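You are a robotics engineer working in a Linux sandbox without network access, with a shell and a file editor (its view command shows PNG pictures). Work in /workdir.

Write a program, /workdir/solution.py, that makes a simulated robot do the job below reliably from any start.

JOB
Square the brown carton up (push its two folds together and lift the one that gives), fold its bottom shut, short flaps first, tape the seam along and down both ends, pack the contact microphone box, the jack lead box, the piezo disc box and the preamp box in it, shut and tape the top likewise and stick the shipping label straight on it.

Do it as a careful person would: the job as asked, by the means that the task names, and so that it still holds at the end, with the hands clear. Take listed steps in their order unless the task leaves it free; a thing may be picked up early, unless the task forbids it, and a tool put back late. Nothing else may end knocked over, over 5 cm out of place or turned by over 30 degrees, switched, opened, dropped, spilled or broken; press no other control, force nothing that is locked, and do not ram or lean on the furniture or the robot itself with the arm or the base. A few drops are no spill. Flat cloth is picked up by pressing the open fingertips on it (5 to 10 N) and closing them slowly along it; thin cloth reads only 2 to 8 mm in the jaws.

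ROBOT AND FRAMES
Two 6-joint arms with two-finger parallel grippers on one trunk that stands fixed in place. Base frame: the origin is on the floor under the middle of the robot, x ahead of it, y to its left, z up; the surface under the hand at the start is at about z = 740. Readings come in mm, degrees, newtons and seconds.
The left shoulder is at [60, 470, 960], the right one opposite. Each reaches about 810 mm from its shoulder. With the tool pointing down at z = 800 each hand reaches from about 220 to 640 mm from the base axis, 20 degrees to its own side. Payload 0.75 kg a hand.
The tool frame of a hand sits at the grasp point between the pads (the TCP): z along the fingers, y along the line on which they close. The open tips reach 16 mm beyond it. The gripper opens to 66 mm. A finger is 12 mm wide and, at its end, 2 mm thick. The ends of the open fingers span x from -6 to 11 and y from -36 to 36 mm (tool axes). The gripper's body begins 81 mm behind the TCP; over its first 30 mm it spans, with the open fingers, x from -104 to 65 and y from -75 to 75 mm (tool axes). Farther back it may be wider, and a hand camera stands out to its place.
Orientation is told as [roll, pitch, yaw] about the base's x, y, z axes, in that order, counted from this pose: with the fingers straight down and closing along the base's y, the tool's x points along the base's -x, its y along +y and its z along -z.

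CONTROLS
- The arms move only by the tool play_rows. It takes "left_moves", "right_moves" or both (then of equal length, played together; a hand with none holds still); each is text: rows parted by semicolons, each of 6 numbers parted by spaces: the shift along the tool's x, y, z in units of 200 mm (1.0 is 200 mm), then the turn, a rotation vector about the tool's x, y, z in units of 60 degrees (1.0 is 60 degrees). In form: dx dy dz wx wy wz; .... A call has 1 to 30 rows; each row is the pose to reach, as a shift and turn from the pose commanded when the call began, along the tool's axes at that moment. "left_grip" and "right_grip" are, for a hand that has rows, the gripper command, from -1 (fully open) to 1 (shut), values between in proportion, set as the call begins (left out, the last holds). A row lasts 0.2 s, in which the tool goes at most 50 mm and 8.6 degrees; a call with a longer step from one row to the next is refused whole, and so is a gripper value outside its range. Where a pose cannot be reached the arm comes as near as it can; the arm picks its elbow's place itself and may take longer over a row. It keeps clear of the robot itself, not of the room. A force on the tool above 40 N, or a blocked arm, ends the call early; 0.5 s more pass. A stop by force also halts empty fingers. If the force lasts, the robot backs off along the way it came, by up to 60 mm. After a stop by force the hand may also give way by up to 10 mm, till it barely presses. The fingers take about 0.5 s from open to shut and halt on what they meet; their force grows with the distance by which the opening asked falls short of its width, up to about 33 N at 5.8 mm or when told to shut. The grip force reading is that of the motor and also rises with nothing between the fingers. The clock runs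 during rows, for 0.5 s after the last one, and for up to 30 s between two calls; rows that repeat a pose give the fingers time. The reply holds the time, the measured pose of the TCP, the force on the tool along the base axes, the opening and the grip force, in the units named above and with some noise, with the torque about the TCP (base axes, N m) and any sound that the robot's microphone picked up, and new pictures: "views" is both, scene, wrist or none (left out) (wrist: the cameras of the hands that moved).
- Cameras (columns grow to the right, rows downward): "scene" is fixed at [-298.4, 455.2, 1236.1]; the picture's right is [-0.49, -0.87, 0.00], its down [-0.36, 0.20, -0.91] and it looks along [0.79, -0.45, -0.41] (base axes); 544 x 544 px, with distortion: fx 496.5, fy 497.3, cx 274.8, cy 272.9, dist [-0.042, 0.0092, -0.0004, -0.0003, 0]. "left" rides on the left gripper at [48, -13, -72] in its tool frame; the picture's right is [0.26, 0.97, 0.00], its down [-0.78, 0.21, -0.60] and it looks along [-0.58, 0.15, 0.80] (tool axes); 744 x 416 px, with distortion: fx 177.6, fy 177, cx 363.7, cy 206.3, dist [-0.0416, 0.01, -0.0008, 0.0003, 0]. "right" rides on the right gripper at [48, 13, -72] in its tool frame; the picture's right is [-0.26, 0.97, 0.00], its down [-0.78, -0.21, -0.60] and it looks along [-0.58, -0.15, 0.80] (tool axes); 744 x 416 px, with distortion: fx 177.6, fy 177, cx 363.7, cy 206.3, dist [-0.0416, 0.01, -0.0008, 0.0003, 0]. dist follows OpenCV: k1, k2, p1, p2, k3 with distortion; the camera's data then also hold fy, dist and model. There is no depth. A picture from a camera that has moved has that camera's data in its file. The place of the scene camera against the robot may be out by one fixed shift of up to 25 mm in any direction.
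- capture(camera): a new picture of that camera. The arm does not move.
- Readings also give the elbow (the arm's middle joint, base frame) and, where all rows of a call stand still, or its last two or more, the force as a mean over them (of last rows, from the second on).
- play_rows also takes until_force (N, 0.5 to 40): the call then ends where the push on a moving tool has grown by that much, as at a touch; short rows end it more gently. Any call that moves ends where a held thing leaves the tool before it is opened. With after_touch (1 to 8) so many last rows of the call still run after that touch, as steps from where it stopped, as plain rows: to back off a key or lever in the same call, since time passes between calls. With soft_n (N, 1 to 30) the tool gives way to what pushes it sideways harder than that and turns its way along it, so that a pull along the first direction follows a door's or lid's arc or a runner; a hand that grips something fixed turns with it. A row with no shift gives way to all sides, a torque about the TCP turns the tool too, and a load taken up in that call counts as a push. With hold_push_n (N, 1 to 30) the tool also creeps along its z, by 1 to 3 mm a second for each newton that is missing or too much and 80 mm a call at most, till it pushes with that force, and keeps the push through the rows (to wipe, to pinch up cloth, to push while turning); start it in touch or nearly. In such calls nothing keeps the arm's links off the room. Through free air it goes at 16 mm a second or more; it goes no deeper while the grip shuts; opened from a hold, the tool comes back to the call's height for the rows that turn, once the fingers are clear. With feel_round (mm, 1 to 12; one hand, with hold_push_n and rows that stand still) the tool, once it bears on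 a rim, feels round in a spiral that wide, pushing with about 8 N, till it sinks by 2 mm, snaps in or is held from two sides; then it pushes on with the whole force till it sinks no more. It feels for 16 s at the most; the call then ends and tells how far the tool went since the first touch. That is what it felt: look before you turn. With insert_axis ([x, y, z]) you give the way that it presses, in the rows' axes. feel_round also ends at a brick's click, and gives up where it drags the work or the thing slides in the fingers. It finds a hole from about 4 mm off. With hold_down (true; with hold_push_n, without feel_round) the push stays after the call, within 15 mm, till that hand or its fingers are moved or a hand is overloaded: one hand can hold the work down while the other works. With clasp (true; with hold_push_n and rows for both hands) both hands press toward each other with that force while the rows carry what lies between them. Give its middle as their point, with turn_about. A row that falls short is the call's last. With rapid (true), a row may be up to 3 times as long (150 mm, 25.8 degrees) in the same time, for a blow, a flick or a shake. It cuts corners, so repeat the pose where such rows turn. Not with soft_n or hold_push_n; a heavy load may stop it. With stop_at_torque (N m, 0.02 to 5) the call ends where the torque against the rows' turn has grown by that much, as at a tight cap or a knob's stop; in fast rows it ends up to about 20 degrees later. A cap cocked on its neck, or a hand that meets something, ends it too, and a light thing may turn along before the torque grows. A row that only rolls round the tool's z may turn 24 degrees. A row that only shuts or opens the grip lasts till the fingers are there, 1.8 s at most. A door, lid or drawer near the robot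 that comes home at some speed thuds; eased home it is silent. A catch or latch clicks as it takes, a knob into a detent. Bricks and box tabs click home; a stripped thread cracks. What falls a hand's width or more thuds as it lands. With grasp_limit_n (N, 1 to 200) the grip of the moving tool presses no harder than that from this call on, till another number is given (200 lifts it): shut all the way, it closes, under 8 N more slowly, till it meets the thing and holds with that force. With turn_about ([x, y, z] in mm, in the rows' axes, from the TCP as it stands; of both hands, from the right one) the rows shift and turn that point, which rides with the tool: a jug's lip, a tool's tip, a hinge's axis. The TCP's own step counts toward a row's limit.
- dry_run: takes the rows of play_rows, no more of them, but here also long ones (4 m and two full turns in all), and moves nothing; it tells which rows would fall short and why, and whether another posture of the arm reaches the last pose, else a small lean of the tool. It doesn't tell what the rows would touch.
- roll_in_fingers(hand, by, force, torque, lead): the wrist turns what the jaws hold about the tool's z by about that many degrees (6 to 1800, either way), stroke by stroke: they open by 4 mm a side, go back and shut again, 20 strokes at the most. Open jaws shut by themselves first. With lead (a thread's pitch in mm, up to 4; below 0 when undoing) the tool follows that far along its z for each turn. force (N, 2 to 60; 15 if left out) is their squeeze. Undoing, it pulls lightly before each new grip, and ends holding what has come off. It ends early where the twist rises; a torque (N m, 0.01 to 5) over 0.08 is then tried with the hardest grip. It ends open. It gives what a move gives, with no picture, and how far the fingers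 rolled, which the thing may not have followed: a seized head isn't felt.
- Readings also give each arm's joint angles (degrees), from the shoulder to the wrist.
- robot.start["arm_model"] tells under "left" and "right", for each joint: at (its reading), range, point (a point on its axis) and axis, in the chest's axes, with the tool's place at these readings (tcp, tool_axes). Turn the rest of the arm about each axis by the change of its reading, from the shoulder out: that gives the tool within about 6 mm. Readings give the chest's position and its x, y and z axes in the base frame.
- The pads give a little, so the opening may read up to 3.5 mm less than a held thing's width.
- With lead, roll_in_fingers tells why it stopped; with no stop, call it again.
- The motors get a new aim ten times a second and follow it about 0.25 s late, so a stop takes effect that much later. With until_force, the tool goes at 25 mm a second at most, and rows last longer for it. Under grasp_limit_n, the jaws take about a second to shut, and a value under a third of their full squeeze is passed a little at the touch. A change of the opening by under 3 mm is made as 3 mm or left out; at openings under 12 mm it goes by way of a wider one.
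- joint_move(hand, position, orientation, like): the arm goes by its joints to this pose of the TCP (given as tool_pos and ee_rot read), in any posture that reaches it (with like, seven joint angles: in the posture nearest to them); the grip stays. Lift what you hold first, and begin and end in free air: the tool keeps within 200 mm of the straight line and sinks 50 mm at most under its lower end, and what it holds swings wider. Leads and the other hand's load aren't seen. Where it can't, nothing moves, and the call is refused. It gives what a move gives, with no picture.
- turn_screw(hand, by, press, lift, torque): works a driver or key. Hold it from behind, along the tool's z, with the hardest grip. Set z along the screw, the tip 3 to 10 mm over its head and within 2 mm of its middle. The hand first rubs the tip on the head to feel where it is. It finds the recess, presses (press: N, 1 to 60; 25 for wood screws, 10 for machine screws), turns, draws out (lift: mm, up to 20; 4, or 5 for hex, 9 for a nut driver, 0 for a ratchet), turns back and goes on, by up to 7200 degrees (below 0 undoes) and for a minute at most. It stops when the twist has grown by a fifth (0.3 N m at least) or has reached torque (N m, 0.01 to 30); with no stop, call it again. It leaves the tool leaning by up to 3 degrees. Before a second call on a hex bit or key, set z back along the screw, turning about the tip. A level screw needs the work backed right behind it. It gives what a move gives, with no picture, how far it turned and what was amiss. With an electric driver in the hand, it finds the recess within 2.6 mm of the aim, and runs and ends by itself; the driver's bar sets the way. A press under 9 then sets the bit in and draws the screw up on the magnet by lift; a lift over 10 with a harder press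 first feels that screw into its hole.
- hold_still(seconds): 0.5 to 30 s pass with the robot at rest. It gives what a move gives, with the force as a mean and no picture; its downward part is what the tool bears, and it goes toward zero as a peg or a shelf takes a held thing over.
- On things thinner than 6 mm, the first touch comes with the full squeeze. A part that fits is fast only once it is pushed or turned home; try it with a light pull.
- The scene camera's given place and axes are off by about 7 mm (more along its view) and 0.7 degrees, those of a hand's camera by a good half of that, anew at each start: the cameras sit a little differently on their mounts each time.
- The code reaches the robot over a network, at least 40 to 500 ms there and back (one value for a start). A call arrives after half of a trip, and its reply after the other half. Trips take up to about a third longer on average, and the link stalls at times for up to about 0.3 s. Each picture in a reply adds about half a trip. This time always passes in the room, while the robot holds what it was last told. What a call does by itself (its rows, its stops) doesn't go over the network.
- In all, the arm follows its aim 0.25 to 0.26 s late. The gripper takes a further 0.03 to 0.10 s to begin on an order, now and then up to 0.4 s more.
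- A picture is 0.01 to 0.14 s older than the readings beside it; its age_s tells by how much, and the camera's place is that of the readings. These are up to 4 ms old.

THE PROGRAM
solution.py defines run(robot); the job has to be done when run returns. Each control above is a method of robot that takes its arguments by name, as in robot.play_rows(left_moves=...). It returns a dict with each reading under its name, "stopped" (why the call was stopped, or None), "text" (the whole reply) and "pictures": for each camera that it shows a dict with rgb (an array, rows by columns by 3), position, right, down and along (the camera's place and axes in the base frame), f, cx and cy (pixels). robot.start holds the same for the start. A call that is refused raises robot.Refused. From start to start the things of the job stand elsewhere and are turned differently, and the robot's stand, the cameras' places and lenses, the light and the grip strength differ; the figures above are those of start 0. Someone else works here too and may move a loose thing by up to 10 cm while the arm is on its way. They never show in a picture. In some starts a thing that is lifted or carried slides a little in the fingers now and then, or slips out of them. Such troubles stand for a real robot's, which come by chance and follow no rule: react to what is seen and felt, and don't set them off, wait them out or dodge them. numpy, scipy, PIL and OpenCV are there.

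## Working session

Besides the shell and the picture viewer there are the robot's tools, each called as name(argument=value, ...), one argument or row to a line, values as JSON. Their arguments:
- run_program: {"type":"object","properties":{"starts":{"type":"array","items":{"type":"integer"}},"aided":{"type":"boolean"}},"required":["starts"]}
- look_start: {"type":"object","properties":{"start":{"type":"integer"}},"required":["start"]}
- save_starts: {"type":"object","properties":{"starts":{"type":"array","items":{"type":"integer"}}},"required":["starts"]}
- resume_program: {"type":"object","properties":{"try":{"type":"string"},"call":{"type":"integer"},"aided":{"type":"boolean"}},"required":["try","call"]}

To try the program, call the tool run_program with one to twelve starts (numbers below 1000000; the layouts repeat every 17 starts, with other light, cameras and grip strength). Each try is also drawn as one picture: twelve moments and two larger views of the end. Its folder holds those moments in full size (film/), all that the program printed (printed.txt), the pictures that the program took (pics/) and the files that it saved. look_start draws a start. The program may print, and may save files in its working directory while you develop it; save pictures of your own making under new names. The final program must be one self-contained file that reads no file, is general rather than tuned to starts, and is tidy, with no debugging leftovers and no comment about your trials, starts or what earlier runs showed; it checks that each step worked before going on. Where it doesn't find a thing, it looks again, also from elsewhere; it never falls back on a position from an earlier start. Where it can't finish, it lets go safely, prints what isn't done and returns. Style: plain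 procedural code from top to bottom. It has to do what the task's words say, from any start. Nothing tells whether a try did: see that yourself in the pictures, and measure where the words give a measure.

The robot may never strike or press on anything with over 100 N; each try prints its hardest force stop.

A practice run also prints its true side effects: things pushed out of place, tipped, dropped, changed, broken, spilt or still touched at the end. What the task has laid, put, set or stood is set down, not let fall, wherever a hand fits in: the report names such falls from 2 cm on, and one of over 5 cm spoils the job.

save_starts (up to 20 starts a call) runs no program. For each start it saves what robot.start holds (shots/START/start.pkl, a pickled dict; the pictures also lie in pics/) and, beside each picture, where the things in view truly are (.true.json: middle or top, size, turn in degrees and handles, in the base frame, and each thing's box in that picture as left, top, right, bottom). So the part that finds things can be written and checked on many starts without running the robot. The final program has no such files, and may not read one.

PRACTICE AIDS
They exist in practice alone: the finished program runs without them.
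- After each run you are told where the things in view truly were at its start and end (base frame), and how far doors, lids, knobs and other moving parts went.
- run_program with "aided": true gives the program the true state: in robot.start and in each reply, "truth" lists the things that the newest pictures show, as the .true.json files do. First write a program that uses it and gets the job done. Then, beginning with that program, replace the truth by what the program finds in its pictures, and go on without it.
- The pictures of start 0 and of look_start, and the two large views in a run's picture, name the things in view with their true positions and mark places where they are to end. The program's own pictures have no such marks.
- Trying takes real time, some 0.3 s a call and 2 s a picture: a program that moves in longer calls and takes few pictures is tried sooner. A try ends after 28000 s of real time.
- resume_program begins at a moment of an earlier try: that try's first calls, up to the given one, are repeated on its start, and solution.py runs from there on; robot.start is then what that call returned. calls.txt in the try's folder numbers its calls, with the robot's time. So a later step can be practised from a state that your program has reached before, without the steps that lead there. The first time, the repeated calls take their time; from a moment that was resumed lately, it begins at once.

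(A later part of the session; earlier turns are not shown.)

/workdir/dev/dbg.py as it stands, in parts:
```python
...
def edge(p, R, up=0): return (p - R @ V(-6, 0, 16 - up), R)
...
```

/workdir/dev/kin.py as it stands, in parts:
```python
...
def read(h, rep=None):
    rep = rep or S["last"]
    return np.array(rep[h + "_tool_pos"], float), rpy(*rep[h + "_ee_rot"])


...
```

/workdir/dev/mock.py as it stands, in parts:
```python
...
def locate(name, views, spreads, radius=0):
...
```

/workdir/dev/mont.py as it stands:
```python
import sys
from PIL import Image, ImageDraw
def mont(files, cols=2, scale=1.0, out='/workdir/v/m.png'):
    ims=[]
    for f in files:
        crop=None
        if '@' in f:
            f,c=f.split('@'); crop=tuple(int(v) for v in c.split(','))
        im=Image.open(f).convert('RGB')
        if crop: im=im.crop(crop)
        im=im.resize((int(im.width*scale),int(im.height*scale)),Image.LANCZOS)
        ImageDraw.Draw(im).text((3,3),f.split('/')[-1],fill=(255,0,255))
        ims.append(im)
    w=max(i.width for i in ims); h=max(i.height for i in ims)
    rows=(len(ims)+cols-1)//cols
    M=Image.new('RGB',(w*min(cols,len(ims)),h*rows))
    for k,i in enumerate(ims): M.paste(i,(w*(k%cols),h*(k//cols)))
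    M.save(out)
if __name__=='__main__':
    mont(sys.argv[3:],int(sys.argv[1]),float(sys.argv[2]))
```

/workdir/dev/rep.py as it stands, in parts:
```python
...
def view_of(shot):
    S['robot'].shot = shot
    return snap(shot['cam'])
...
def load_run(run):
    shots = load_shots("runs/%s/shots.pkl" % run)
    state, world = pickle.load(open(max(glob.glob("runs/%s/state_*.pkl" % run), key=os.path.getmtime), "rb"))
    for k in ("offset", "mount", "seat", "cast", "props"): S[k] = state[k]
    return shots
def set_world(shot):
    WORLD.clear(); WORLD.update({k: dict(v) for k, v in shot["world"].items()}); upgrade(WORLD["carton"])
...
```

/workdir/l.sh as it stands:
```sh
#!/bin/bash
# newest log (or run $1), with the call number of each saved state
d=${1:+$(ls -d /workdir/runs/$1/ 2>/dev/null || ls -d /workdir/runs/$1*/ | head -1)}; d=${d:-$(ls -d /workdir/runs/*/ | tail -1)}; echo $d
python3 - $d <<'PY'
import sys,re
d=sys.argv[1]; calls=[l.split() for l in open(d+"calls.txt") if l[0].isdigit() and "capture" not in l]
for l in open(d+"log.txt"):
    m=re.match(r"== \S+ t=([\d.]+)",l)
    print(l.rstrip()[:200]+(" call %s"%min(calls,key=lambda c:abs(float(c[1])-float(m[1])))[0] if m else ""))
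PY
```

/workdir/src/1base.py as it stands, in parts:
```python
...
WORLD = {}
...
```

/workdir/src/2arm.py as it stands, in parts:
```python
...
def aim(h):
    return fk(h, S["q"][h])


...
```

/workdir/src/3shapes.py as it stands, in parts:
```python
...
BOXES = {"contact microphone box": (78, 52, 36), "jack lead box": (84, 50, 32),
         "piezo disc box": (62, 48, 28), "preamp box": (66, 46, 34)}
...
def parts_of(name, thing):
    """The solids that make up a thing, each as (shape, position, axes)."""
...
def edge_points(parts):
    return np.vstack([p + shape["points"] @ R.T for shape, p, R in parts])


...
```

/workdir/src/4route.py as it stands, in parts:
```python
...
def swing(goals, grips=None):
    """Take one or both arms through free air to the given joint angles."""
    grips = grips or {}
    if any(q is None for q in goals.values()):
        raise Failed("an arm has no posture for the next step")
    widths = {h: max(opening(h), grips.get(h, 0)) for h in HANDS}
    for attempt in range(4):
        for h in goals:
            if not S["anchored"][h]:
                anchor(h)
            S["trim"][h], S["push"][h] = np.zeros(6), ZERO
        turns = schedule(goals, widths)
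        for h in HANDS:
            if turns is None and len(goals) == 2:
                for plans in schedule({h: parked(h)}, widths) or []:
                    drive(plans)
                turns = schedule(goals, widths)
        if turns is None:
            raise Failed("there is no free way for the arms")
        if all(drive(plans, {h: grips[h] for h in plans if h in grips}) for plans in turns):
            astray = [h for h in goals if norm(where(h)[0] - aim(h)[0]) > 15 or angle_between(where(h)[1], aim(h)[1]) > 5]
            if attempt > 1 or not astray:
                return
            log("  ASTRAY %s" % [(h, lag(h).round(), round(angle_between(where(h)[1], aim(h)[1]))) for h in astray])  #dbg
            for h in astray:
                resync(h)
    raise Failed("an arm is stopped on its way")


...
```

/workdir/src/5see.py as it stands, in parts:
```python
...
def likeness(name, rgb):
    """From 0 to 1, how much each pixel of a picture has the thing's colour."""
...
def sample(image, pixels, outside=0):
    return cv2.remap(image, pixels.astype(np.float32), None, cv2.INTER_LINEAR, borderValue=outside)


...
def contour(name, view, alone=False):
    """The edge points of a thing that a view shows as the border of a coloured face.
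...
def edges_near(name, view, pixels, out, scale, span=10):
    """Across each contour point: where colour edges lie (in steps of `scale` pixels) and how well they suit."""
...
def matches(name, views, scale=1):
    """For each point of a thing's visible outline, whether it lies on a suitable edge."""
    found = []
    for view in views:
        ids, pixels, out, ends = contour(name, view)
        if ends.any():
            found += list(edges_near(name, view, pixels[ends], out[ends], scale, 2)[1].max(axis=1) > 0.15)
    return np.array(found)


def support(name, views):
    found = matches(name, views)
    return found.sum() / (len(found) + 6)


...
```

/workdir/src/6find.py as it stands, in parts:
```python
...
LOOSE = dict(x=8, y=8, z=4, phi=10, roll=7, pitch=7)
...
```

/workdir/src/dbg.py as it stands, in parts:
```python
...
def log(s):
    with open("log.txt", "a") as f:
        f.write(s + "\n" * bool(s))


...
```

View /workdir/v/m.png

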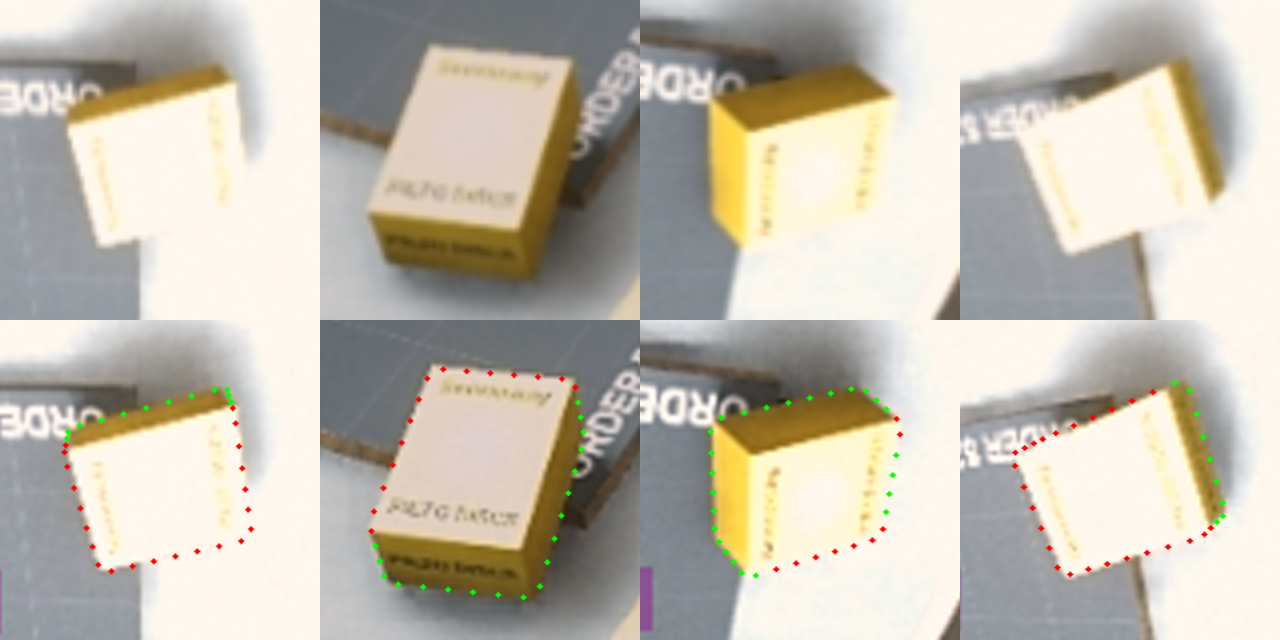

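```bash
cd /workdir && cat > /tmp/ed.py <<'E'
exec(open("dev/ed.py").read())
sub("5see", '''    """For each point of a thing's visible outline, whether it lies on a suitable edge."""
    found = []
    for view in views:
        ids, pixels, out, ends = contour(name, view)
        if ends.any():
            found += list(edges_near(name, view, pixels[ends], out[ends], scale, 2)[1].max(axis=1) > 0.15)
    return np.array(found)
''', '''    """For each point of a thing's visible outline, whether it lies on a suitable edge. Glare on a box's top tells nothing."""
    found, heights = [], edge_points(parts_of(name, WORLD[name]))[:, 2]
    for view in views:
        ids, pixels, out, ends = contour(name, view)
        if ends.any():
            good = edges_near(name, view, pixels, out, scale, 2)[1].max(axis=1) > 0.15
            white = likeness("label", sample(view["rgb"], (pixels - 3 * out)[None]))[0] > 0.5
            found += list(good[ends & (good | ~(white & (heights[ids] > heights.mean() + 6) & (name in BOXES)))])
    return np.array(found)
''')
sub("4route", "aim(h)[0]) > 15 or", "aim(h)[0]) > 24 or")
E
python3 /tmp/ed.py; cat > /tmp/t.py <<'E'
exec(open("/workdir/dev/rep.py").read())
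shots = load_run("092_start29"); name = "piezo disc box"
for ids in ((113, 114), (113, 114, 115, 116), (114, 115, 116, 117, 118)):
    set_world(shots[ids[0]]); views = [view_of(shots[i]) for i in ids]; base = dict(WORLD[name])
    for dx, dy in ((0, 0), (30, 20), (-20, -50), (70, 60), (0, -100)):
        WORLD[name].update(base); WORLD[name]["x"] += dx; WORLD[name]["y"] += dy
        ok = locate(name, views, LOOSE); t = WORLD[name]
        print(ok, "%.2f" % support(name, views), [round(t[k]) for k in ("x", "y", "z", "phi")], end="; ")
    print()
E
python3 /tmp/t.py; for s in 14 17 33; do echo "-- $s"; ./l.sh 092_start$s | grep -E "snap|== taped|FAILED|laid back" -A0 | grep -v "^--\|^   150  39\|-32 -38\| -41  57\| -50  57" | cut -c1-130; done
```

```text
True 0.65 [309, 422, 764, -73]; True 0.63 [308, 422, 764, -73]; True 0.63 [308, 422, 764, -73]; True 0.65 [309, 422, 764, -73]; True 0.65 [308, 423, 764, -73]; 
True 0.77 [308, 422, 764, -74]; True 0.77 [309, 422, 764, -74]; True 0.78 [308, 422, 764, -74]; True 0.78 [308, 422, 764, -76]; True 0.78 [308, 422, 764, -75]; 
True 0.69 [308, 422, 764, -74]; True 0.68 [308, 422, 764, -74]; True 0.69 [308, 422, 764, -74]; True 0.69 [308, 422, 764, -74]; True 0.69 [308, 422, 764, -74]; 
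-- 14
   -90  14 -20 read [-83,0,15] F [-9,9,2] w 22.0 true [-78,8,11] lean -19 tip -3 c [1,-7] L[-2,2,1] snap, r
== taped t=456.0 call 259
laid back t=476.5 | r [409,-294,762] off [1,-1,1] F [-2,-1,11] w 22.0
== taped+ t=621.6 call 372
laid back t=641.9 | r [409,-294,761] off [0,-1,0] F [-1,-1,5] w 21.8
   120 -32  57 read [102,1,-36] F [14,9,-6] w 23.1 true [121,-10,-51] lean 52 tip 2 c [1,2] L[2,2,-4] snap, r
== taped++ t=1208.4 call 698
laid back t=1230.1 | r [410,-294,761] off [3,-1,1] F [1,1,2] w 22.0
-- 17
  FAILED the tape gun is held up
== taped t=460.5 call 238
laid back t=485.5 | r [390,-291,759] off [0,0,1] F [-2,-1,7] w 22.0
  -142 -50 -40 read [-142,-2,-50] F [-1,1,-1] w 22.0 true [-142,5,-49] lean -39 tip -5 c [-1,3] L[-1,-1,0] rsnap
   -94  14 -20 read [-86,-1,14] F [-6,9,1] w 22.0 true [-85,2,12] lean -20 tip -6 c [-2,3] L[-1,-1,0] snap, r
   120 -50  46 read [111,-1,-39] F [10,11,-5] w 24.2 true [139,-19,-56] lean 35 tip 2 c [-6,3] L[1,1,-2] snap
== taped+ t=636.5 call 352
laid back t=654.8 | r [394,-290,760] off [1,1,2] F [0,0,8] w 22.0
== taped++ t=804.8 call 465
laid back t=824.6 | r [395,-291,761] off [1,0,3] F [-4,-2,15] w 22.0
   -88  14 -20 read [-79,3,15] F [-6,11,0] w 21.8 true [-78,5,12] lean -19 tip -0 c [2,3] L[-3,-1,-1] snap, r
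   150 -40  32 read [174,-26,-31] F [-7,-7,-6] w 23.0 true [199,-33,-32] lean 23 tip -1 c [-2,2] L[1,3,-4] snap
== taped+++ t=1403.9 call 809
laid back t=1423.5 | r [379,-297,764] off [0,-1,0] F [1,0,2] w 21.8
   120 -50  46 read [119,-8,-43] F [13,12,-6] w 23.2 true [137,-11,-53] lean 38 tip -0 c [-2,2] L[2,2,-4] snap, r
== taped++++ t=1568.6 call 926
laid back t=1588.1 | r [396,-290,762] off [3,1,3] F [-3,-1,11] w 22.0
-- 33
   -90  14 -20 read [-82,0,14] F [-7,10,2] w 21.8 true [-76,-9,12] lean -20 tip -3 c [0,-5] L[-2,0,1] snap, r
   120 -50  46 read [105,-1,-40] F [10,11,-4] w 23.4 true [129,-28,-55] lean 39 tip 2 c [-1,1] L[0,3,-2] snap
== taped t=432.1 call 255
laid back t=452.0 | r [435,-345,761] off [0,-1,1] F [-1,-1,8] w 22.0
== taped+ t=598.4 call 373
laid back t=617.8 | r [436,-344,762] off [0,0,4] F [-5,-1,12] w 22.0
   120 -22  57 read [104,7,-32] F [17,11,-4] w 23.2 true [122,-10,-46] lean 51 tip -0 c [2,0] L[2,1,-3] snap, r
== taped++ t=1171.1 call 699
laid back t=1190.7 | r [436,-345,763] off [1,-1,4] F [-4,-1,13] w 21.8
== taped+++ t=1368.8 call 840
laid back t=1389.4 | r [438,-343,763] off [4,2,4] F [-4,-2,13] w 22.0
```

```bash
cd /workdir && cat > dev/edge.sh <<'E'
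#!/bin/bash
# near-edge table of every taping in a run: command along,height > true along,height
cd /workdir
for d in runs/$1*; do grep -E "^ +(-1[0-9][0-9]| -[89].) .* read " $d/log.txt | awk -v n=$(basename $d | cut -d_ -f2) '$2>-10 {if ($2==-6) printf "\n%s ", n; t=$11; gsub(/[][]/,"",t); split(t,a,","); printf "%s,%s>%s,%s%s ", $1,$2,a[1],a[3],($0~/snap/?"SNAP":($NF~/^r+$/?"r":""))}'; done; echo
E
chmod +x dev/edge.sh; dev/edge.sh 092 | cut -c1-250; ./l.sh 092_start17 | sed -n '/== gun t/,/== taped t/p' | tail -12 | cut -c1-140;  ./l.sh 092_start33 | sed -n '/== taped++ t/,/== shut+++/p' | head -8| cut -c1-160
```

```text
start14 -120,-6>-121,-19 -116,9>-119,-4 -114,11>-121,-4 -110,13>-118,1 -108,15>-113,4 -104,15>-113,5 -102,17>-112,7 -98,18>-78,16 -90,14>-78,11SNAP -80,14>-70,12r 
start14 -120,-6>-120,-11 -116,9>-111,6 -114,9>-113,5 -110,11>-111,7 -108,13>-90,13 -98,14>-87,11 -80,14>-73,10r 
start14 -120,-6>-121,-14r -116,9>-112,5 -114,11>-112,6 -110,13>-93,12 -98,14>-85,12r -80,14>-72,12 
start15 -120,-6>-123,-13r -116,9>-118,5 -114,11>-116,7 -110,13>-98,15 -108,13>-93,15 -98,14>-88,12 -80,14>-74,11r 
start15 -120,-6>-125,-15 -116,9>-123,1 -114,11>-122,3 -110,13>-117,7 -108,15>-92,15 -98,14>-89,12 -80,14>-75,12r 
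start17 -120,-6>-125,-18 -116,9>-123,2 -114,11>-118,6 -110,11>-117,6 -108,13>-117,7 -104,15>-116,9 -102,16>-89,15 -94,14>-85,12SNAP -80,14>-73,13r 
start17 -120,-6>-125,-19 -116,9>-125,-1 -114,11>-123,2 -110,13>-119,5r -108,13>-119,6 -104,15>-116,9 -102,16>-87,16 -94,14>-83,12r -80,14>-73,11r 
start17 -120,-6>-122,-18 -116,9>-121,-4 -114,11>-121,-2 -110,13>-117,2 -108,15>-116,5 -104,15>-113,6 -102,16>-113,7 -98,18>-112,8 -96,20>-82,16 -88,14>-78,12SNAP -80,14>-70,12r 
start17 -120,-6>-123,-15 -116,9>-120,1 -114,11>-119,2 -110,13>-113,8 -108,13>-112,9 -104,15>-96,12 -102,16>-94,12 -94,14>-87,13 -80,14>-76,12r 
start24 -120,-6>-121,-17 -116,9>-114,6 -114,11>-114,7 -110,13>-113,8 -108,13>-94,12 -104,14>-92,12 -102,16>-88,13 -98,16>-85,14 -90,14>-81,12r -80,14>-74,12 
start24 -120,-6>-124,-14 -116,9>-115,8 -114,11>-110,11 -110,11>-102,10 -108,12>-97,11 -104,12>-95,10 -96,14>-90,12r -80,14>-76,13 
start27 -120,-6>-119,-9 -116,9>-104,10 -114,9>-100,10 -110,10>-97,10 -98,14>-89,10 -80,14>-78,9r 
start27 -120,-6>-118,-8 -116,9>-109,9 -114,9>-108,9 -110,10>-106,10 -108,10>-100,12 -98,14>-94,12 -80,14>-77,13r 
start28 -120,-6>-120,-11 -116,9>-108,7 -114,11>-100,9 -110,11>-98,9 -98,14>-90,9 -80,14>-73,9r 
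start28 -120,-6>-118,-12 -116,9>-108,8 -114,11>-106,9 -110,13>-98,12 -108,13>-95,13 -98,14>-88,12 -80,14>-74,11r 
start29 -120,-6>-120,-13 -116,9>-113,5 -114,9>-113,5 -110,11>-111,7 -108,12>-91,13 -98,14>-86,10 -80,14>-73,9r 
start33 -120,-6>-123,-20 -116,9>-123,-3 -114,11>-119,0 -110,11>-119,1 -108,13>-116,5 -104,14>-116,5 -102,16>-109,9 -98,16>-79,15 -90,14>-76,12SNAP -80,14>-66,11r 
start33 -120,-6>-123,-18 -116,9>-119,1 -114,11>-118,4 -110,11>-115,5 -108,13>-90,13 -104,14>-88,11 -96,14>-84,10r -80,14>-68,12r 
start33 -120,-6>-121,-17 -116,9>-114,4 -114,11>-115,4 -110,13>-111,8 -108,13>-95,11 -98,14>-89,10 -80,14>-74,11r 
start33 -120,-6>-120,-15 -116,9>-116,3 -114,11>-114,4 -110,13>-111,9 -108,13>-96,11 -98,14>-88,11r -80,14>-75,10r 
start9 -120,-6>-123,-14 -116,9>-108,11 -114,11>-101,12 -110,11>-99,11 -98,14>-90,11 -80,14>-74,11r 
start9 -120,-6>-123,-15 -116,9>-121,0 -114,11>-112,7 -110,11>-97,11 -98,14>-87,11r -80,14>-73,12 
  see#75 gun 0.67* [-0,-0,0] phi -0 tilt 91 || err [-2, -3, -2] yaw 40 tilt 92
cant 2 grasp [ 9.2 -0.6 -5.8] [132.3  33.2 134.1]
  -142 -50 -40 read [-141,0,-44] F [-1,1,0] w 22.0 true [-142,6,-42] lean -40 tip -3 c [-2,3] L[-2,-3,1]
  see#76 carton 0.89 [375,-28,866] phi 144 th 92 90/92/90/92 || [380,-28,864] yaw -36 tilt 90 phi 144 th 91 b 90/92/90/93 t ?/-1/?/?
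  -130 -50 -40 read [-130,-1,-53] F [-15,16,-4] w 22.0 true [-131,5,-52] lean -40 tip -2 c [-3,3] L[-2,-3,1]
  -120 -50 -40 read [-111,-4,-50] F [-19,15,-4] w 23.2 true [-125,2,-64] lean -34 tip -2 c [-3,3] L[-2,-2,1]
  -120 -50 -40 read [-108,-1,-50] F [-18,14,-4] w 23.5 true [-125,4,-66] lean -33 tip -2 c [-3,3] L[-3,-3,0]
  -120 -50 -40 read [-107,0,-49] F [-19,13,-4] w 23.8 true [-124,6,-66] lean -32 tip -2 c [-3,3] L[-3,-3,0]
  -120 -50 -40 read [-107,0,-49] F [-18,12,-5] w 23.8 true [-124,5,-67] lean -32 tip -2 c [-3,3] L[-3,-3,0]
  -120 -32 -38 read [-99,0,-30] F [-9,3,-10] w 25.0 true [-125,3,-52] lean -28 tip -1 c [-2,3] L[-3,-2,0]
  FAILED the tape gun is held up
== taped t=460.5 call 238
== taped++ t=1171.1 call 699
laid back t=1190.7 | r [436,-345,763] off [1,-1,4] F [-4,-1,13] w 21.8
  see#185 carton 0.73* [377,-35,792] phi 139 th 92 89/92/27/92 || [372,-36,790] yaw -41 tilt 90 phi 139 th 88 b ?/?/?/? t 90/95/90/93
room 46
  see#188 carton 0.65* [376,-34,794] phi 139 th 93 90/81/28/85 || [372,-36,790] yaw -41 tilt 90 phi 139 th 88 b ?/?/?/? t 90/95/90/93
     late [('l', 11)]
     late [('l', 7)]
     late [('l', -6)]
```

```bash
cd /workdir && for d in runs/092* runs/088*; do awk -v n=$(basename $d | cut -c9-) '/^gun t=/ {w0=$NF} / read / { t=$11; gsub(/[][]/,"",t); split(t,a,","); if ($1==-142) {w0=$9; printf "\n%s w0 %s:", n, w0} if ($1==-120 && $2<-20) printf " %s>%s %+.1f%s", $2, a[3], $9-w0, ($0~/ r+$|, r/?"R":""); if ($1==-120 && $2==-6) printf " |"; if (($1==-120 && $2==-6) || $1==-116|| $1==-114) printf " %s>%s %+.1f", $2, a[3], $9-w0}' $d/log.txt; done | cut -c1-170; python3 dev/mont.py 1 0.75 runs/092_start33/see_185_car.jpg
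```

```text
t14 w0 21.8: -50>-53 +0.2 -50>-55 +0.4 -50>-60 +1.1 -50>-67 +1.7 -32>-52 +2.8 | -6>-19 +2.8 9>-4 +1.3 11>-4 +1.3
t14 w0 21.8: -50>-53 +0.4 -32>-43 +1.3 | -6>-11 +1.3 9>6 +0.6 9>5 +0.6
t14 w0 21.8: -50>-51 +0.2R -32>-42 +1.1R | -6>-14 +1.3 9>5 +0.6 11>6 +0.4
t15 w0 21.9: -50>-56 +0.7R -32>-42 +1.6 | -6>-13 +1.6 9>5 +0.9 11>7 +0.9
t15 w0 21.9: -50>-54 +0.7R -32>-43 +1.7R | -6>-15 +1.7 9>1 +1.4 11>3 +1.2
t17 w0 22.0: -50>-64 +1.2 -50>-66 +1.5 -50>-66 +1.8 -50>-67 +1.8 -32>-52 +3.0
t17 w0 22.0: -50>-64 +1.5 -32>-42 +2.0 | -6>-18 +2.0 9>2 +1.0 11>6 +0.8
t17 w0 22.0: -50>-65 +1.8 -32>-44 +1.8 | -6>-19 +2.0 9>-1 +1.2 11>2 +1.0
t17 w0 22.0: -50>-66 +1.5 -32>-49 +1.2R | -6>-18 +1.2 9>-4 +1.0 11>-2 +0.8
t17 w0 22.0: -50>-62 +1.0R -32>-42 +1.2R | -6>-15 +1.2 9>1 +0.8 11>2 +0.8
t24 w0 21.7: -50>-63 +1.1 -50>-63 +1.4 -50>-65 +1.7 -50>-67 +2.1 -32>-44 +2.1R | -6>-17 +2.1 9>6 +0.7 11>7 +0.3
t24 w0 22.0: -50>-65 +1.4 -32>-44 +1.4R | -6>-14 +1.4 9>8 +0.0 11>11 +0.0
t27 w0 21.8: -50>-54 +0.3R -32>-33 +0.4R | -6>-9 +0.5 9>10 +0.3 9>10 +0.1
t27 w0 21.8: -50>-49 +0.3R -32>-34 +0.3R | -6>-8 +0.4 9>9 +0.3 9>9 +0.1
t28 w0 21.8: -50>-53 +0.3R -32>-40 +0.8R | -6>-11 +0.8 9>7 +0.0 11>9 +0.0
t28 w0 21.8: -50>-51 +0.3R -32>-38 +0.8R | -6>-12 +0.8 9>8 +0.0 11>9 +0.0
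t29 w0 21.8: -50>-57 +0.4R -32>-40 +0.8R | -6>-13 +1.0 9>5 +0.8 9>5 +0.6
t33 w0 22.0: -50>-63 +0.9 -50>-67 +1.0 -50>-66 +1.2 -50>-66 +1.2 -32>-52 +2.8 | -6>-20 +2.5 9>-3 +1.0 11>0 +0.9
t33 w0 22.0: -50>-65 +0.9 -50>-66 +1.0 -50>-66 +1.0 -50>-67 +1.0 -32>-52 +2.3 | -6>-18 +2.5 9>1 +1.0 11>4 +0.7
t33 w0 22.0: -50>-62 +0.9 -32>-45 +1.2R | -6>-17 +1.0 9>4 +0.1 11>4 +0.1
t33 w0 22.0: -50>-61 +0.9 -32>-45 +1.2R | -6>-15 +1.2 9>3 +0.1 11>4 +0.1
t9 w0 21.8: -50>-55 +0.5R -32>-42 +1.4 | -6>-14 +1.4 9>11 +0.2 11>12 +0.0
t9 w0 21.8: -50>-54 +0.2 -32>-47 +1.4R | -6>-15 +1.4 9>0 +0.5 11>7 +0.2
t1 w0 21.9: -50>-59 +0.7R -32>-46 +1.1 | -6>-14 +1.3 9>5 +0.1 10>6 +0.1
t1 w0 21.7: -50>-56 +0.2 -32>-42 +0.7R | -6>-13 +0.7 9>5 +0.2 10>6 +0.0
t2 w0 21.9: -50>-51 +0.0R -32>-36 +0.5R | -6>-11 +0.5 9>8 +0.2 10>10 +0.0
t2 w0 21.9: -50>-53 +0.0R -32>-37 +0.2R | -6>-9 +0.5 9>6 +0.0 10>5 +0.0
t3 w0 21.8: -50>-58 +0.5 -50>-58 +0.8 -50>-62 +1.1 -50>-64 +1.4 -32>-52 +2.0R | -6>-15 +2.0 9>1 +1.1 10>3 +0.8
t3 w0 21.8: -50>-59 +0.5 -50>-62 +0.8 -50>-64 +0.8 -50>-66 +1.1 -32>-50 +2.0 | -6>-16 +1.7 9>-1 +0.8 10>0 +0.8
t3 w0 21.8: -50>-52 +0.2 -32>-36 +0.5R | -6>-10 +0.8 9>6 +0.5 10>6 +0.2
t5 w0 21.8: -50>-56 +0.4R -32>-39 +0.8R | -6>-12 +0.9 9>6 +0.2 10>8 +0.2
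t5 w0 21.8: -50>-55 +0.2 -32>-38 +0.6R | -6>-11 +0.8 9>6 +0.3 10>8 +0.0
t6 w0 21.8: -50>-53 +0.2R -32>-38 +0.6R | -6>-9 +0.6 9>8 +0.2 10>10 +0.2
t6 w0 21.8: -50>-54 +0.2 -32>-38 +0.4R | -6>-12 +0.6 9>7 +0.2 10>7 +0.2
t8 w0 21.8: -50>-56 +0.4 -50>-58 +0.8 -50>-59 +0.9 -50>-62 +1.4 -32>-50 +2.4R | -6>-13 +2.4 9>11 +0.0 10>11 +0.0
t8 w0 21.8: -50>-54 +0.4 -32>-40 +0.9R | -6>-10 +1.1 9>13 +0.0
t8 w0 21.8: -50>-54 +0.1 -32>-44 +0.9R | -6>-14 +1.1 9>7 +0.1 10>7 +0.0
```

View /workdir/v/m.png

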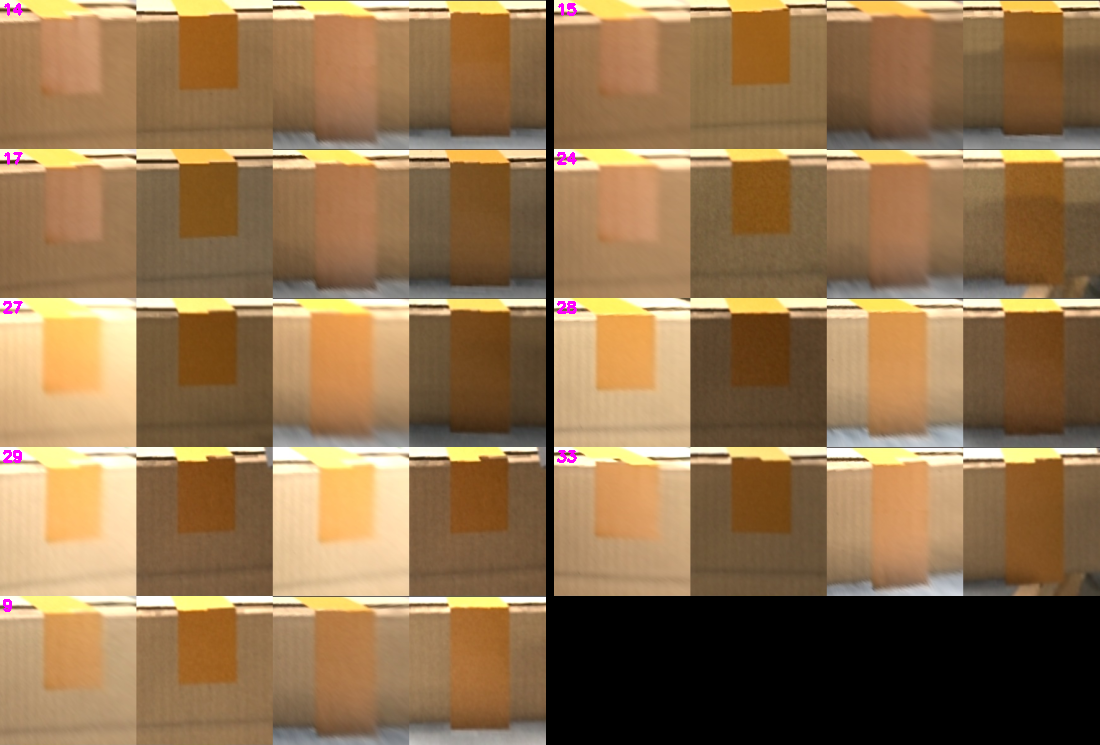

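```bash
cd /workdir
cat > dev/ends.py <<'E'
import sys, glob, cv2, numpy as np
rows = []
for d in sorted(glob.glob("/workdir/runs/%s*/ends.jpg" % sys.argv[1])):
    im = cv2.imread(d); h = 240; n = im.shape[0] // h
    tiles = [im[h * r:h * r + h, 360 * c + 70:360 * c + 290] for r in (0, n - 1) for c in (0, 2)]
    t = cv2.resize(np.hstack(tiles), None, fx=0.62, fy=0.62, interpolation=cv2.INTER_AREA)
    cv2.putText(t, d.split("/")[3][9:], (2, 14), 0, 0.5, (255, 0, 255), 2); rows.append(t)
while len(rows) % 2: rows.append(rows[0] * 0)
cv2.imwrite("/workdir/v/m.png", np.vstack([np.hstack([a, a[:, :8] * 0, b]) for a, b in zip(rows[::2], rows[1::2])]))
E
python3 dev/ends.py 092
```

```text
(no output)
```

View /workdir/v/m.png

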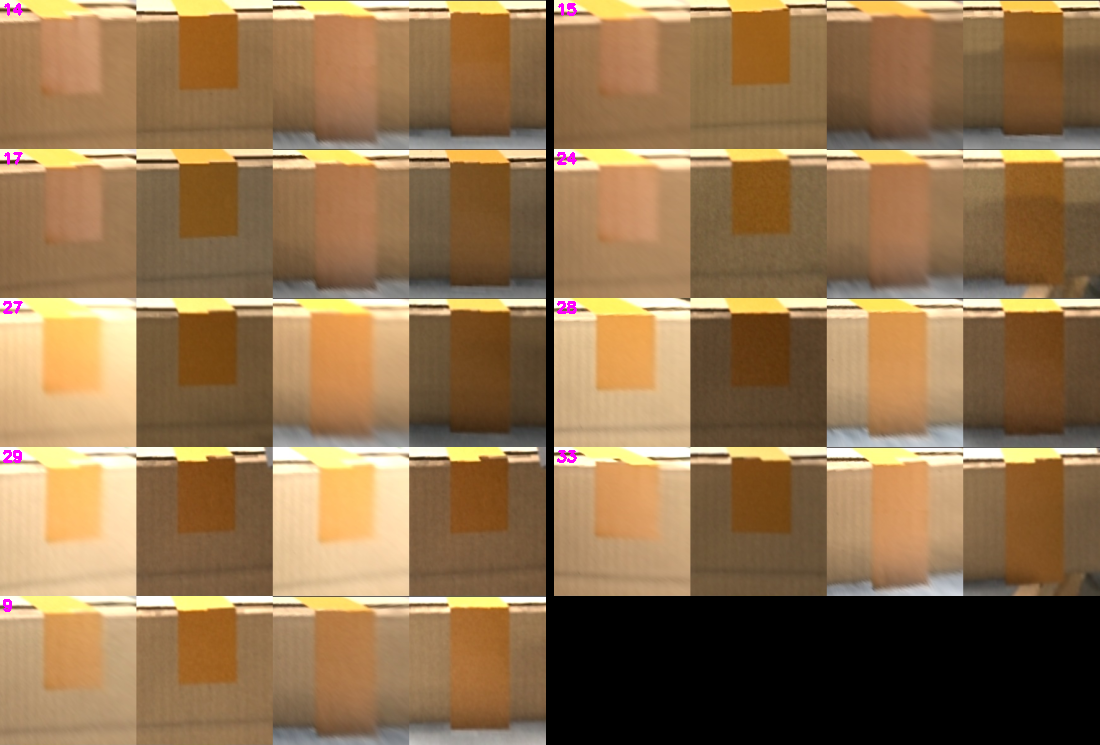

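```bash
cd /workdir && ls src && wc -l src/* && cat src/8tape*
```

```text
1base.py
2arm.py
3shapes.py
4route.py
5see.py
6find.py
7carton.py
8tape.py
90pack.py
91label.py
92run.py
dbg.py
  126 src/1base.py
  260 src/2arm.py
   98 src/3shapes.py
  159 src/4route.py
  228 src/5see.py
  199 src/6find.py
  265 src/7carton.py
  178 src/8tape.py
  172 src/90pack.py
   94 src/91label.py
  203 src/92run.py
  206 src/dbg.py
 2188 total
# ---------------------------------------------------------------- taping

GUN_IN_HAND = dict(x=5, y=1, z=3, phi=1.5, roll=1.5, pitch=4)
GUN_ON_SEAM = dict(x=1, z=1, pitch=3)
TAIL = 50


def take_gun():
    """Grip the gun's handle next to the roll and lift it. Tells whether it sits well in the jaws.

    Its weight may turn it in the jaws till its tail rests on the hand.
    """
    p, R = pose_of(find("gun", FLAT, ["right"]))

    def poses(tilt, side):
        return [(p + R @ V(4, 0, up - 7), R @ spin(side * (tilt + up / 8) * EX) @ frame(V(sind(32), 0, -cosd(32)), EX)) for up in (70, 0, 150)]

    tilt, side = max(((tilt, side) for tilt in (0, 2, 4, 6, 8) for side in (-1, 1)),
                     key=lambda choice: min(slack("right", poses(*choice)), 11) - choice[0] / 4)
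    near, grasp, above = poses(tilt, side)
    log("tilt %d %d slack %.0f" % (tilt, side, slack("right", poses(tilt, side))))  #dbg
    if not reach_for("gun", FLAT, {"right": [near, grasp, above]}, 54):
        return False
    if go({"right": grasp}, 14):
        settle(["right"])
        grip(["right"], 0, 4)
    show("gun", ["right"])  #dbg
    if not holds("right", 22):
        grip(["right"], 54)
        go({"right": near})
        return False
    hanging = frame(V(sind(41), 0, -cosd(41)), EX).T
    take("right", "gun", (grasp, above), (hanging @ V(-1, 0, 8), hanging))
    go({"right": above}, 10)
    look_in_hand("right", "gun", GUN_IN_HAND, ("right", "scene"))
    if norm(S["grasp"]["right"][0] - hanging @ V(-1, 0, 8)) < 13:
        return True
    log("  SLID %s" % S["grasp"]["right"][0].round())  #dbg
    lay_back("right")
    return False


def tape_seam(press):
    """Roll the tape up the right end, along the seam and down the left end, and cut it there. The left hand holds the carton.

    Tells whether the tape was heard to run off in one piece.
    """
    top, u, v = carton_top()
    wall, lid, cant = LONG / 2 + CARD + 12, CARD / 2 + 12, 0

    def poses(along, height, lean, forward=0, down=0):
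        top, u, v = carton_top()
        R = frame(-v, -EZ * cosd(lean) - u * sind(lean)) @ about_y(cant)
        roller = top + along * u + height * EZ - 0.25 * min(forward, 0) * v
        return {"left": aim("left"), "right": bring("right", (roller - R @ ROLLER, R))}

    def choose_cant(keys):
        """Cant the roller as far as the arm's reach demands."""
        nonlocal cant
        for cant in range(0, 16, 2):
            plan = trace("right", paths_of(poses, keys)["right"])
            if plan and min(q[2] for q in plan) > 34:
                return

    def pushes(along, height, lean, forward, down):
        return {"left": -(12 + press + min(abs(forward), 4) - down / 2) * EZ, "right": forward * u - down * EZ}

    def roll(keys, normal=None, n=5):
        for key in keys:
            glide(poses, [course[-1], key], n, pushes)
            course.append(key)
            true_roller("%4.0f %3.0f %3.0f" % key[:3], *carton_top()[:2])  #dbg
            if norm(lag("right")) > 40 or not holds("right", 22):
                raise Failed("the tape gun is held up")
            if normal is not None:
                correct("right", normal)
            if norm(lag("left")[:2]) > 4:
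                correct("left", EZ)

    course = [(-wall - 30, 25, -32, 0, 0)]
    outline = course + [(-wall - 22, -TAIL, -40), (-wall, lid, -20), (0, lid, -12), (wall, lid, 45), (wall, -TAIL, 57), (wall, -TAIL, 30)]
    look_at_seam()
    for _ in range(2):
        choose_cant(outline)
        reach({"right": paths_of(poses, outline)["right"]})
        settle(["right"])
        if not look_in_hand("right", "gun", GUN_IN_HAND, ("right", "scene")):
            raise Failed("the tape gun is not to be seen in the hand")
        log("cant %d grasp %s %s" % (cant, S["grasp"]["right"][0].round(1), S["contact"]["right"].round(1)))  #dbg
        if angle_between(poses(*course[0])["right"][1], aim("right")[1]) < 4:
            break
    roll([(-wall - 22, -TAIL, -40, 0, 0)], ZERO, 9)
    look_at_seam()
    roll([(-wall - 10, -TAIL, -40, 0, 0)], ZERO, 3)
    S["heard"] = ""
    for force in press + np.arange(4):
        roll([(-wall, -TAIL, -40, force, 0)], u)
        if "rip" in S["heard"]:
            break
    felt = touch_point("right")
    roll([(-wall, -32, -38, force, -2)], u)
    S["heard"] = ""
    roll([(-wall, -12, -30, force, -2), (-wall, -6, -26, 4, -2)], u)
    height = lid - 5
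    for more in range(0, 30, 3):
        last = touch_point("right")
        roll([(-wall + 4 + more, height, -21, 2, -1)], n=3 if more else 5)
        if (touch_point("right") - felt) @ u > 18:
            break
        height += 2 if (touch_point("right") - last) @ u < 1.5 else 0.5
    else:
        raise Failed("the tape gun does not get over the carton's edge")
    roll([(max(course[-1][0] + 8, -98), lid, -20, 1.5, 3)], n=3)
    roll([(-80, lid, -18, 1, press)], EZ)
    look_in_hand("right", "gun", GUN_ON_SEAM, ("right", "scene"))
    choose_cant(outline[3:])
    log("cant %d grasp %s %s" % (cant, S["grasp"]["right"][0].round(1), S["contact"]["right"].round(1)))  #dbg
    roll([(-55, lid, -16, 1, press + 1), (-30, lid, -15, 1, press + 1)], EZ)
    hold_from_behind(top, u, v)
    look_at_seam()
    roll([(5, lid, -12, 1, press + 1), (40, lid, -5, 1, press + 2), (70, lid, 12, 1, press + 1)], EZ, 7)
    look_at_seam()
    roll([(92, lid, 28, 0, press - 1)], EZ, 7)
    felt = touch_point("right")
    roll([(wall - 12, lid - 1, 40, 0, 3)], n=4)
    for more in range(0, 30, 3):
        roll([(wall - 3 + more, -3, 48, -1, 1)], n=3 if more else 5)
        if (felt - touch_point("right"))[2] > 13:
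            break
    else:
        raise Failed("the tape gun does not get over the carton's edge")
    roll([(wall + 1, -8, 53, -3, 1)], n=4)
    look_at_seam()
    whole, S["heard"] = S["heard"].count("rip") > 5 and "snap" not in S["heard"], ""
    force = press + 1.5
    for height, rips in ((-12, 1), (-22, 1), (-32, 2), (-41, 2), (-TAIL, 2)):
        roll([(wall, height, 57, -force, 1)], u, 4)
        force += S["heard"].count("rip") < rips
    roll([(wall, -TAIL, 46, -press / 2, 0), (wall + 2, -TAIL, 36, -press / 2, 0)], u)
    roll([(wall + 30, -TAIL + 10, 32, 0, 0), (wall + 30, lid + 25, 15, 0, 0)], ZERO, 7)
    return whole


def look_at_seam():
    locate("carton", [snap("scene")], SHUT, 0)


def hold_from_behind(top, u, v):
    """Move the left hand from the seam to the back flap, where it keeps the carton from sliding."""
    back = about_z(16) @ v
    side = tip(top + 15 * u + 55 * v + 4 * EZ, frame(-back * sind(56) - EZ * cosd(56), back))
    now = aim("left")
    S["push"]["left"] = ZERO
    go({"left": shifted(now, 20 * u + 25 * EZ)}, 8)
    go({"left": shifted(now, 60 * u + 50 * v + 45 * EZ)}, 18)
    go({"left": shifted(side, 25 * EZ + 10 * v)}, 18)
    settle(["left"])
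    hold_down(side, 14)
    show("behind", ["left"])  #dbg


def tails_show():
    """Whether the tape runs down both ends: there the middle of the wall is redder than its sides."""
    top, u, v = carton_top()
    ends = {h: top + SIDE[h] * (LONG / 2 + CARD) * u for h in HANDS}
    turn_to({"right": (ends["right"] - 40 * EZ, 200, 75, 35), "left": (ends["left"] - 40 * EZ, 200, 0, 40)})
    views = {h: snap(h) for h in HANDS}
    locate("carton", [*views.values(), snap("scene")], SHUT)
    top, u, v = carton_top()
    across, down = np.meshgrid(np.arange(-44, 45, 2), np.arange(12, 32, 2))
    gains = []
    for h, view in views.items():
        wall = top + SIDE[h] * (LONG / 2 + CARD) * u + across[..., None] * v - down[..., None] * EZ
        red, green, blue = np.moveaxis(sample(view["rgb"], project(view, wall)), -1, 0)
        redness = np.log((red + 1) / (green + 1))
        gains.append(np.median(redness[np.abs(across) < 16]) - np.median(redness[np.abs(across) > 30]))
    log("  tails %s" % np.round(gains, 2)); ends_draw(views)  #dbg
    return min(gains) > 0.025
```

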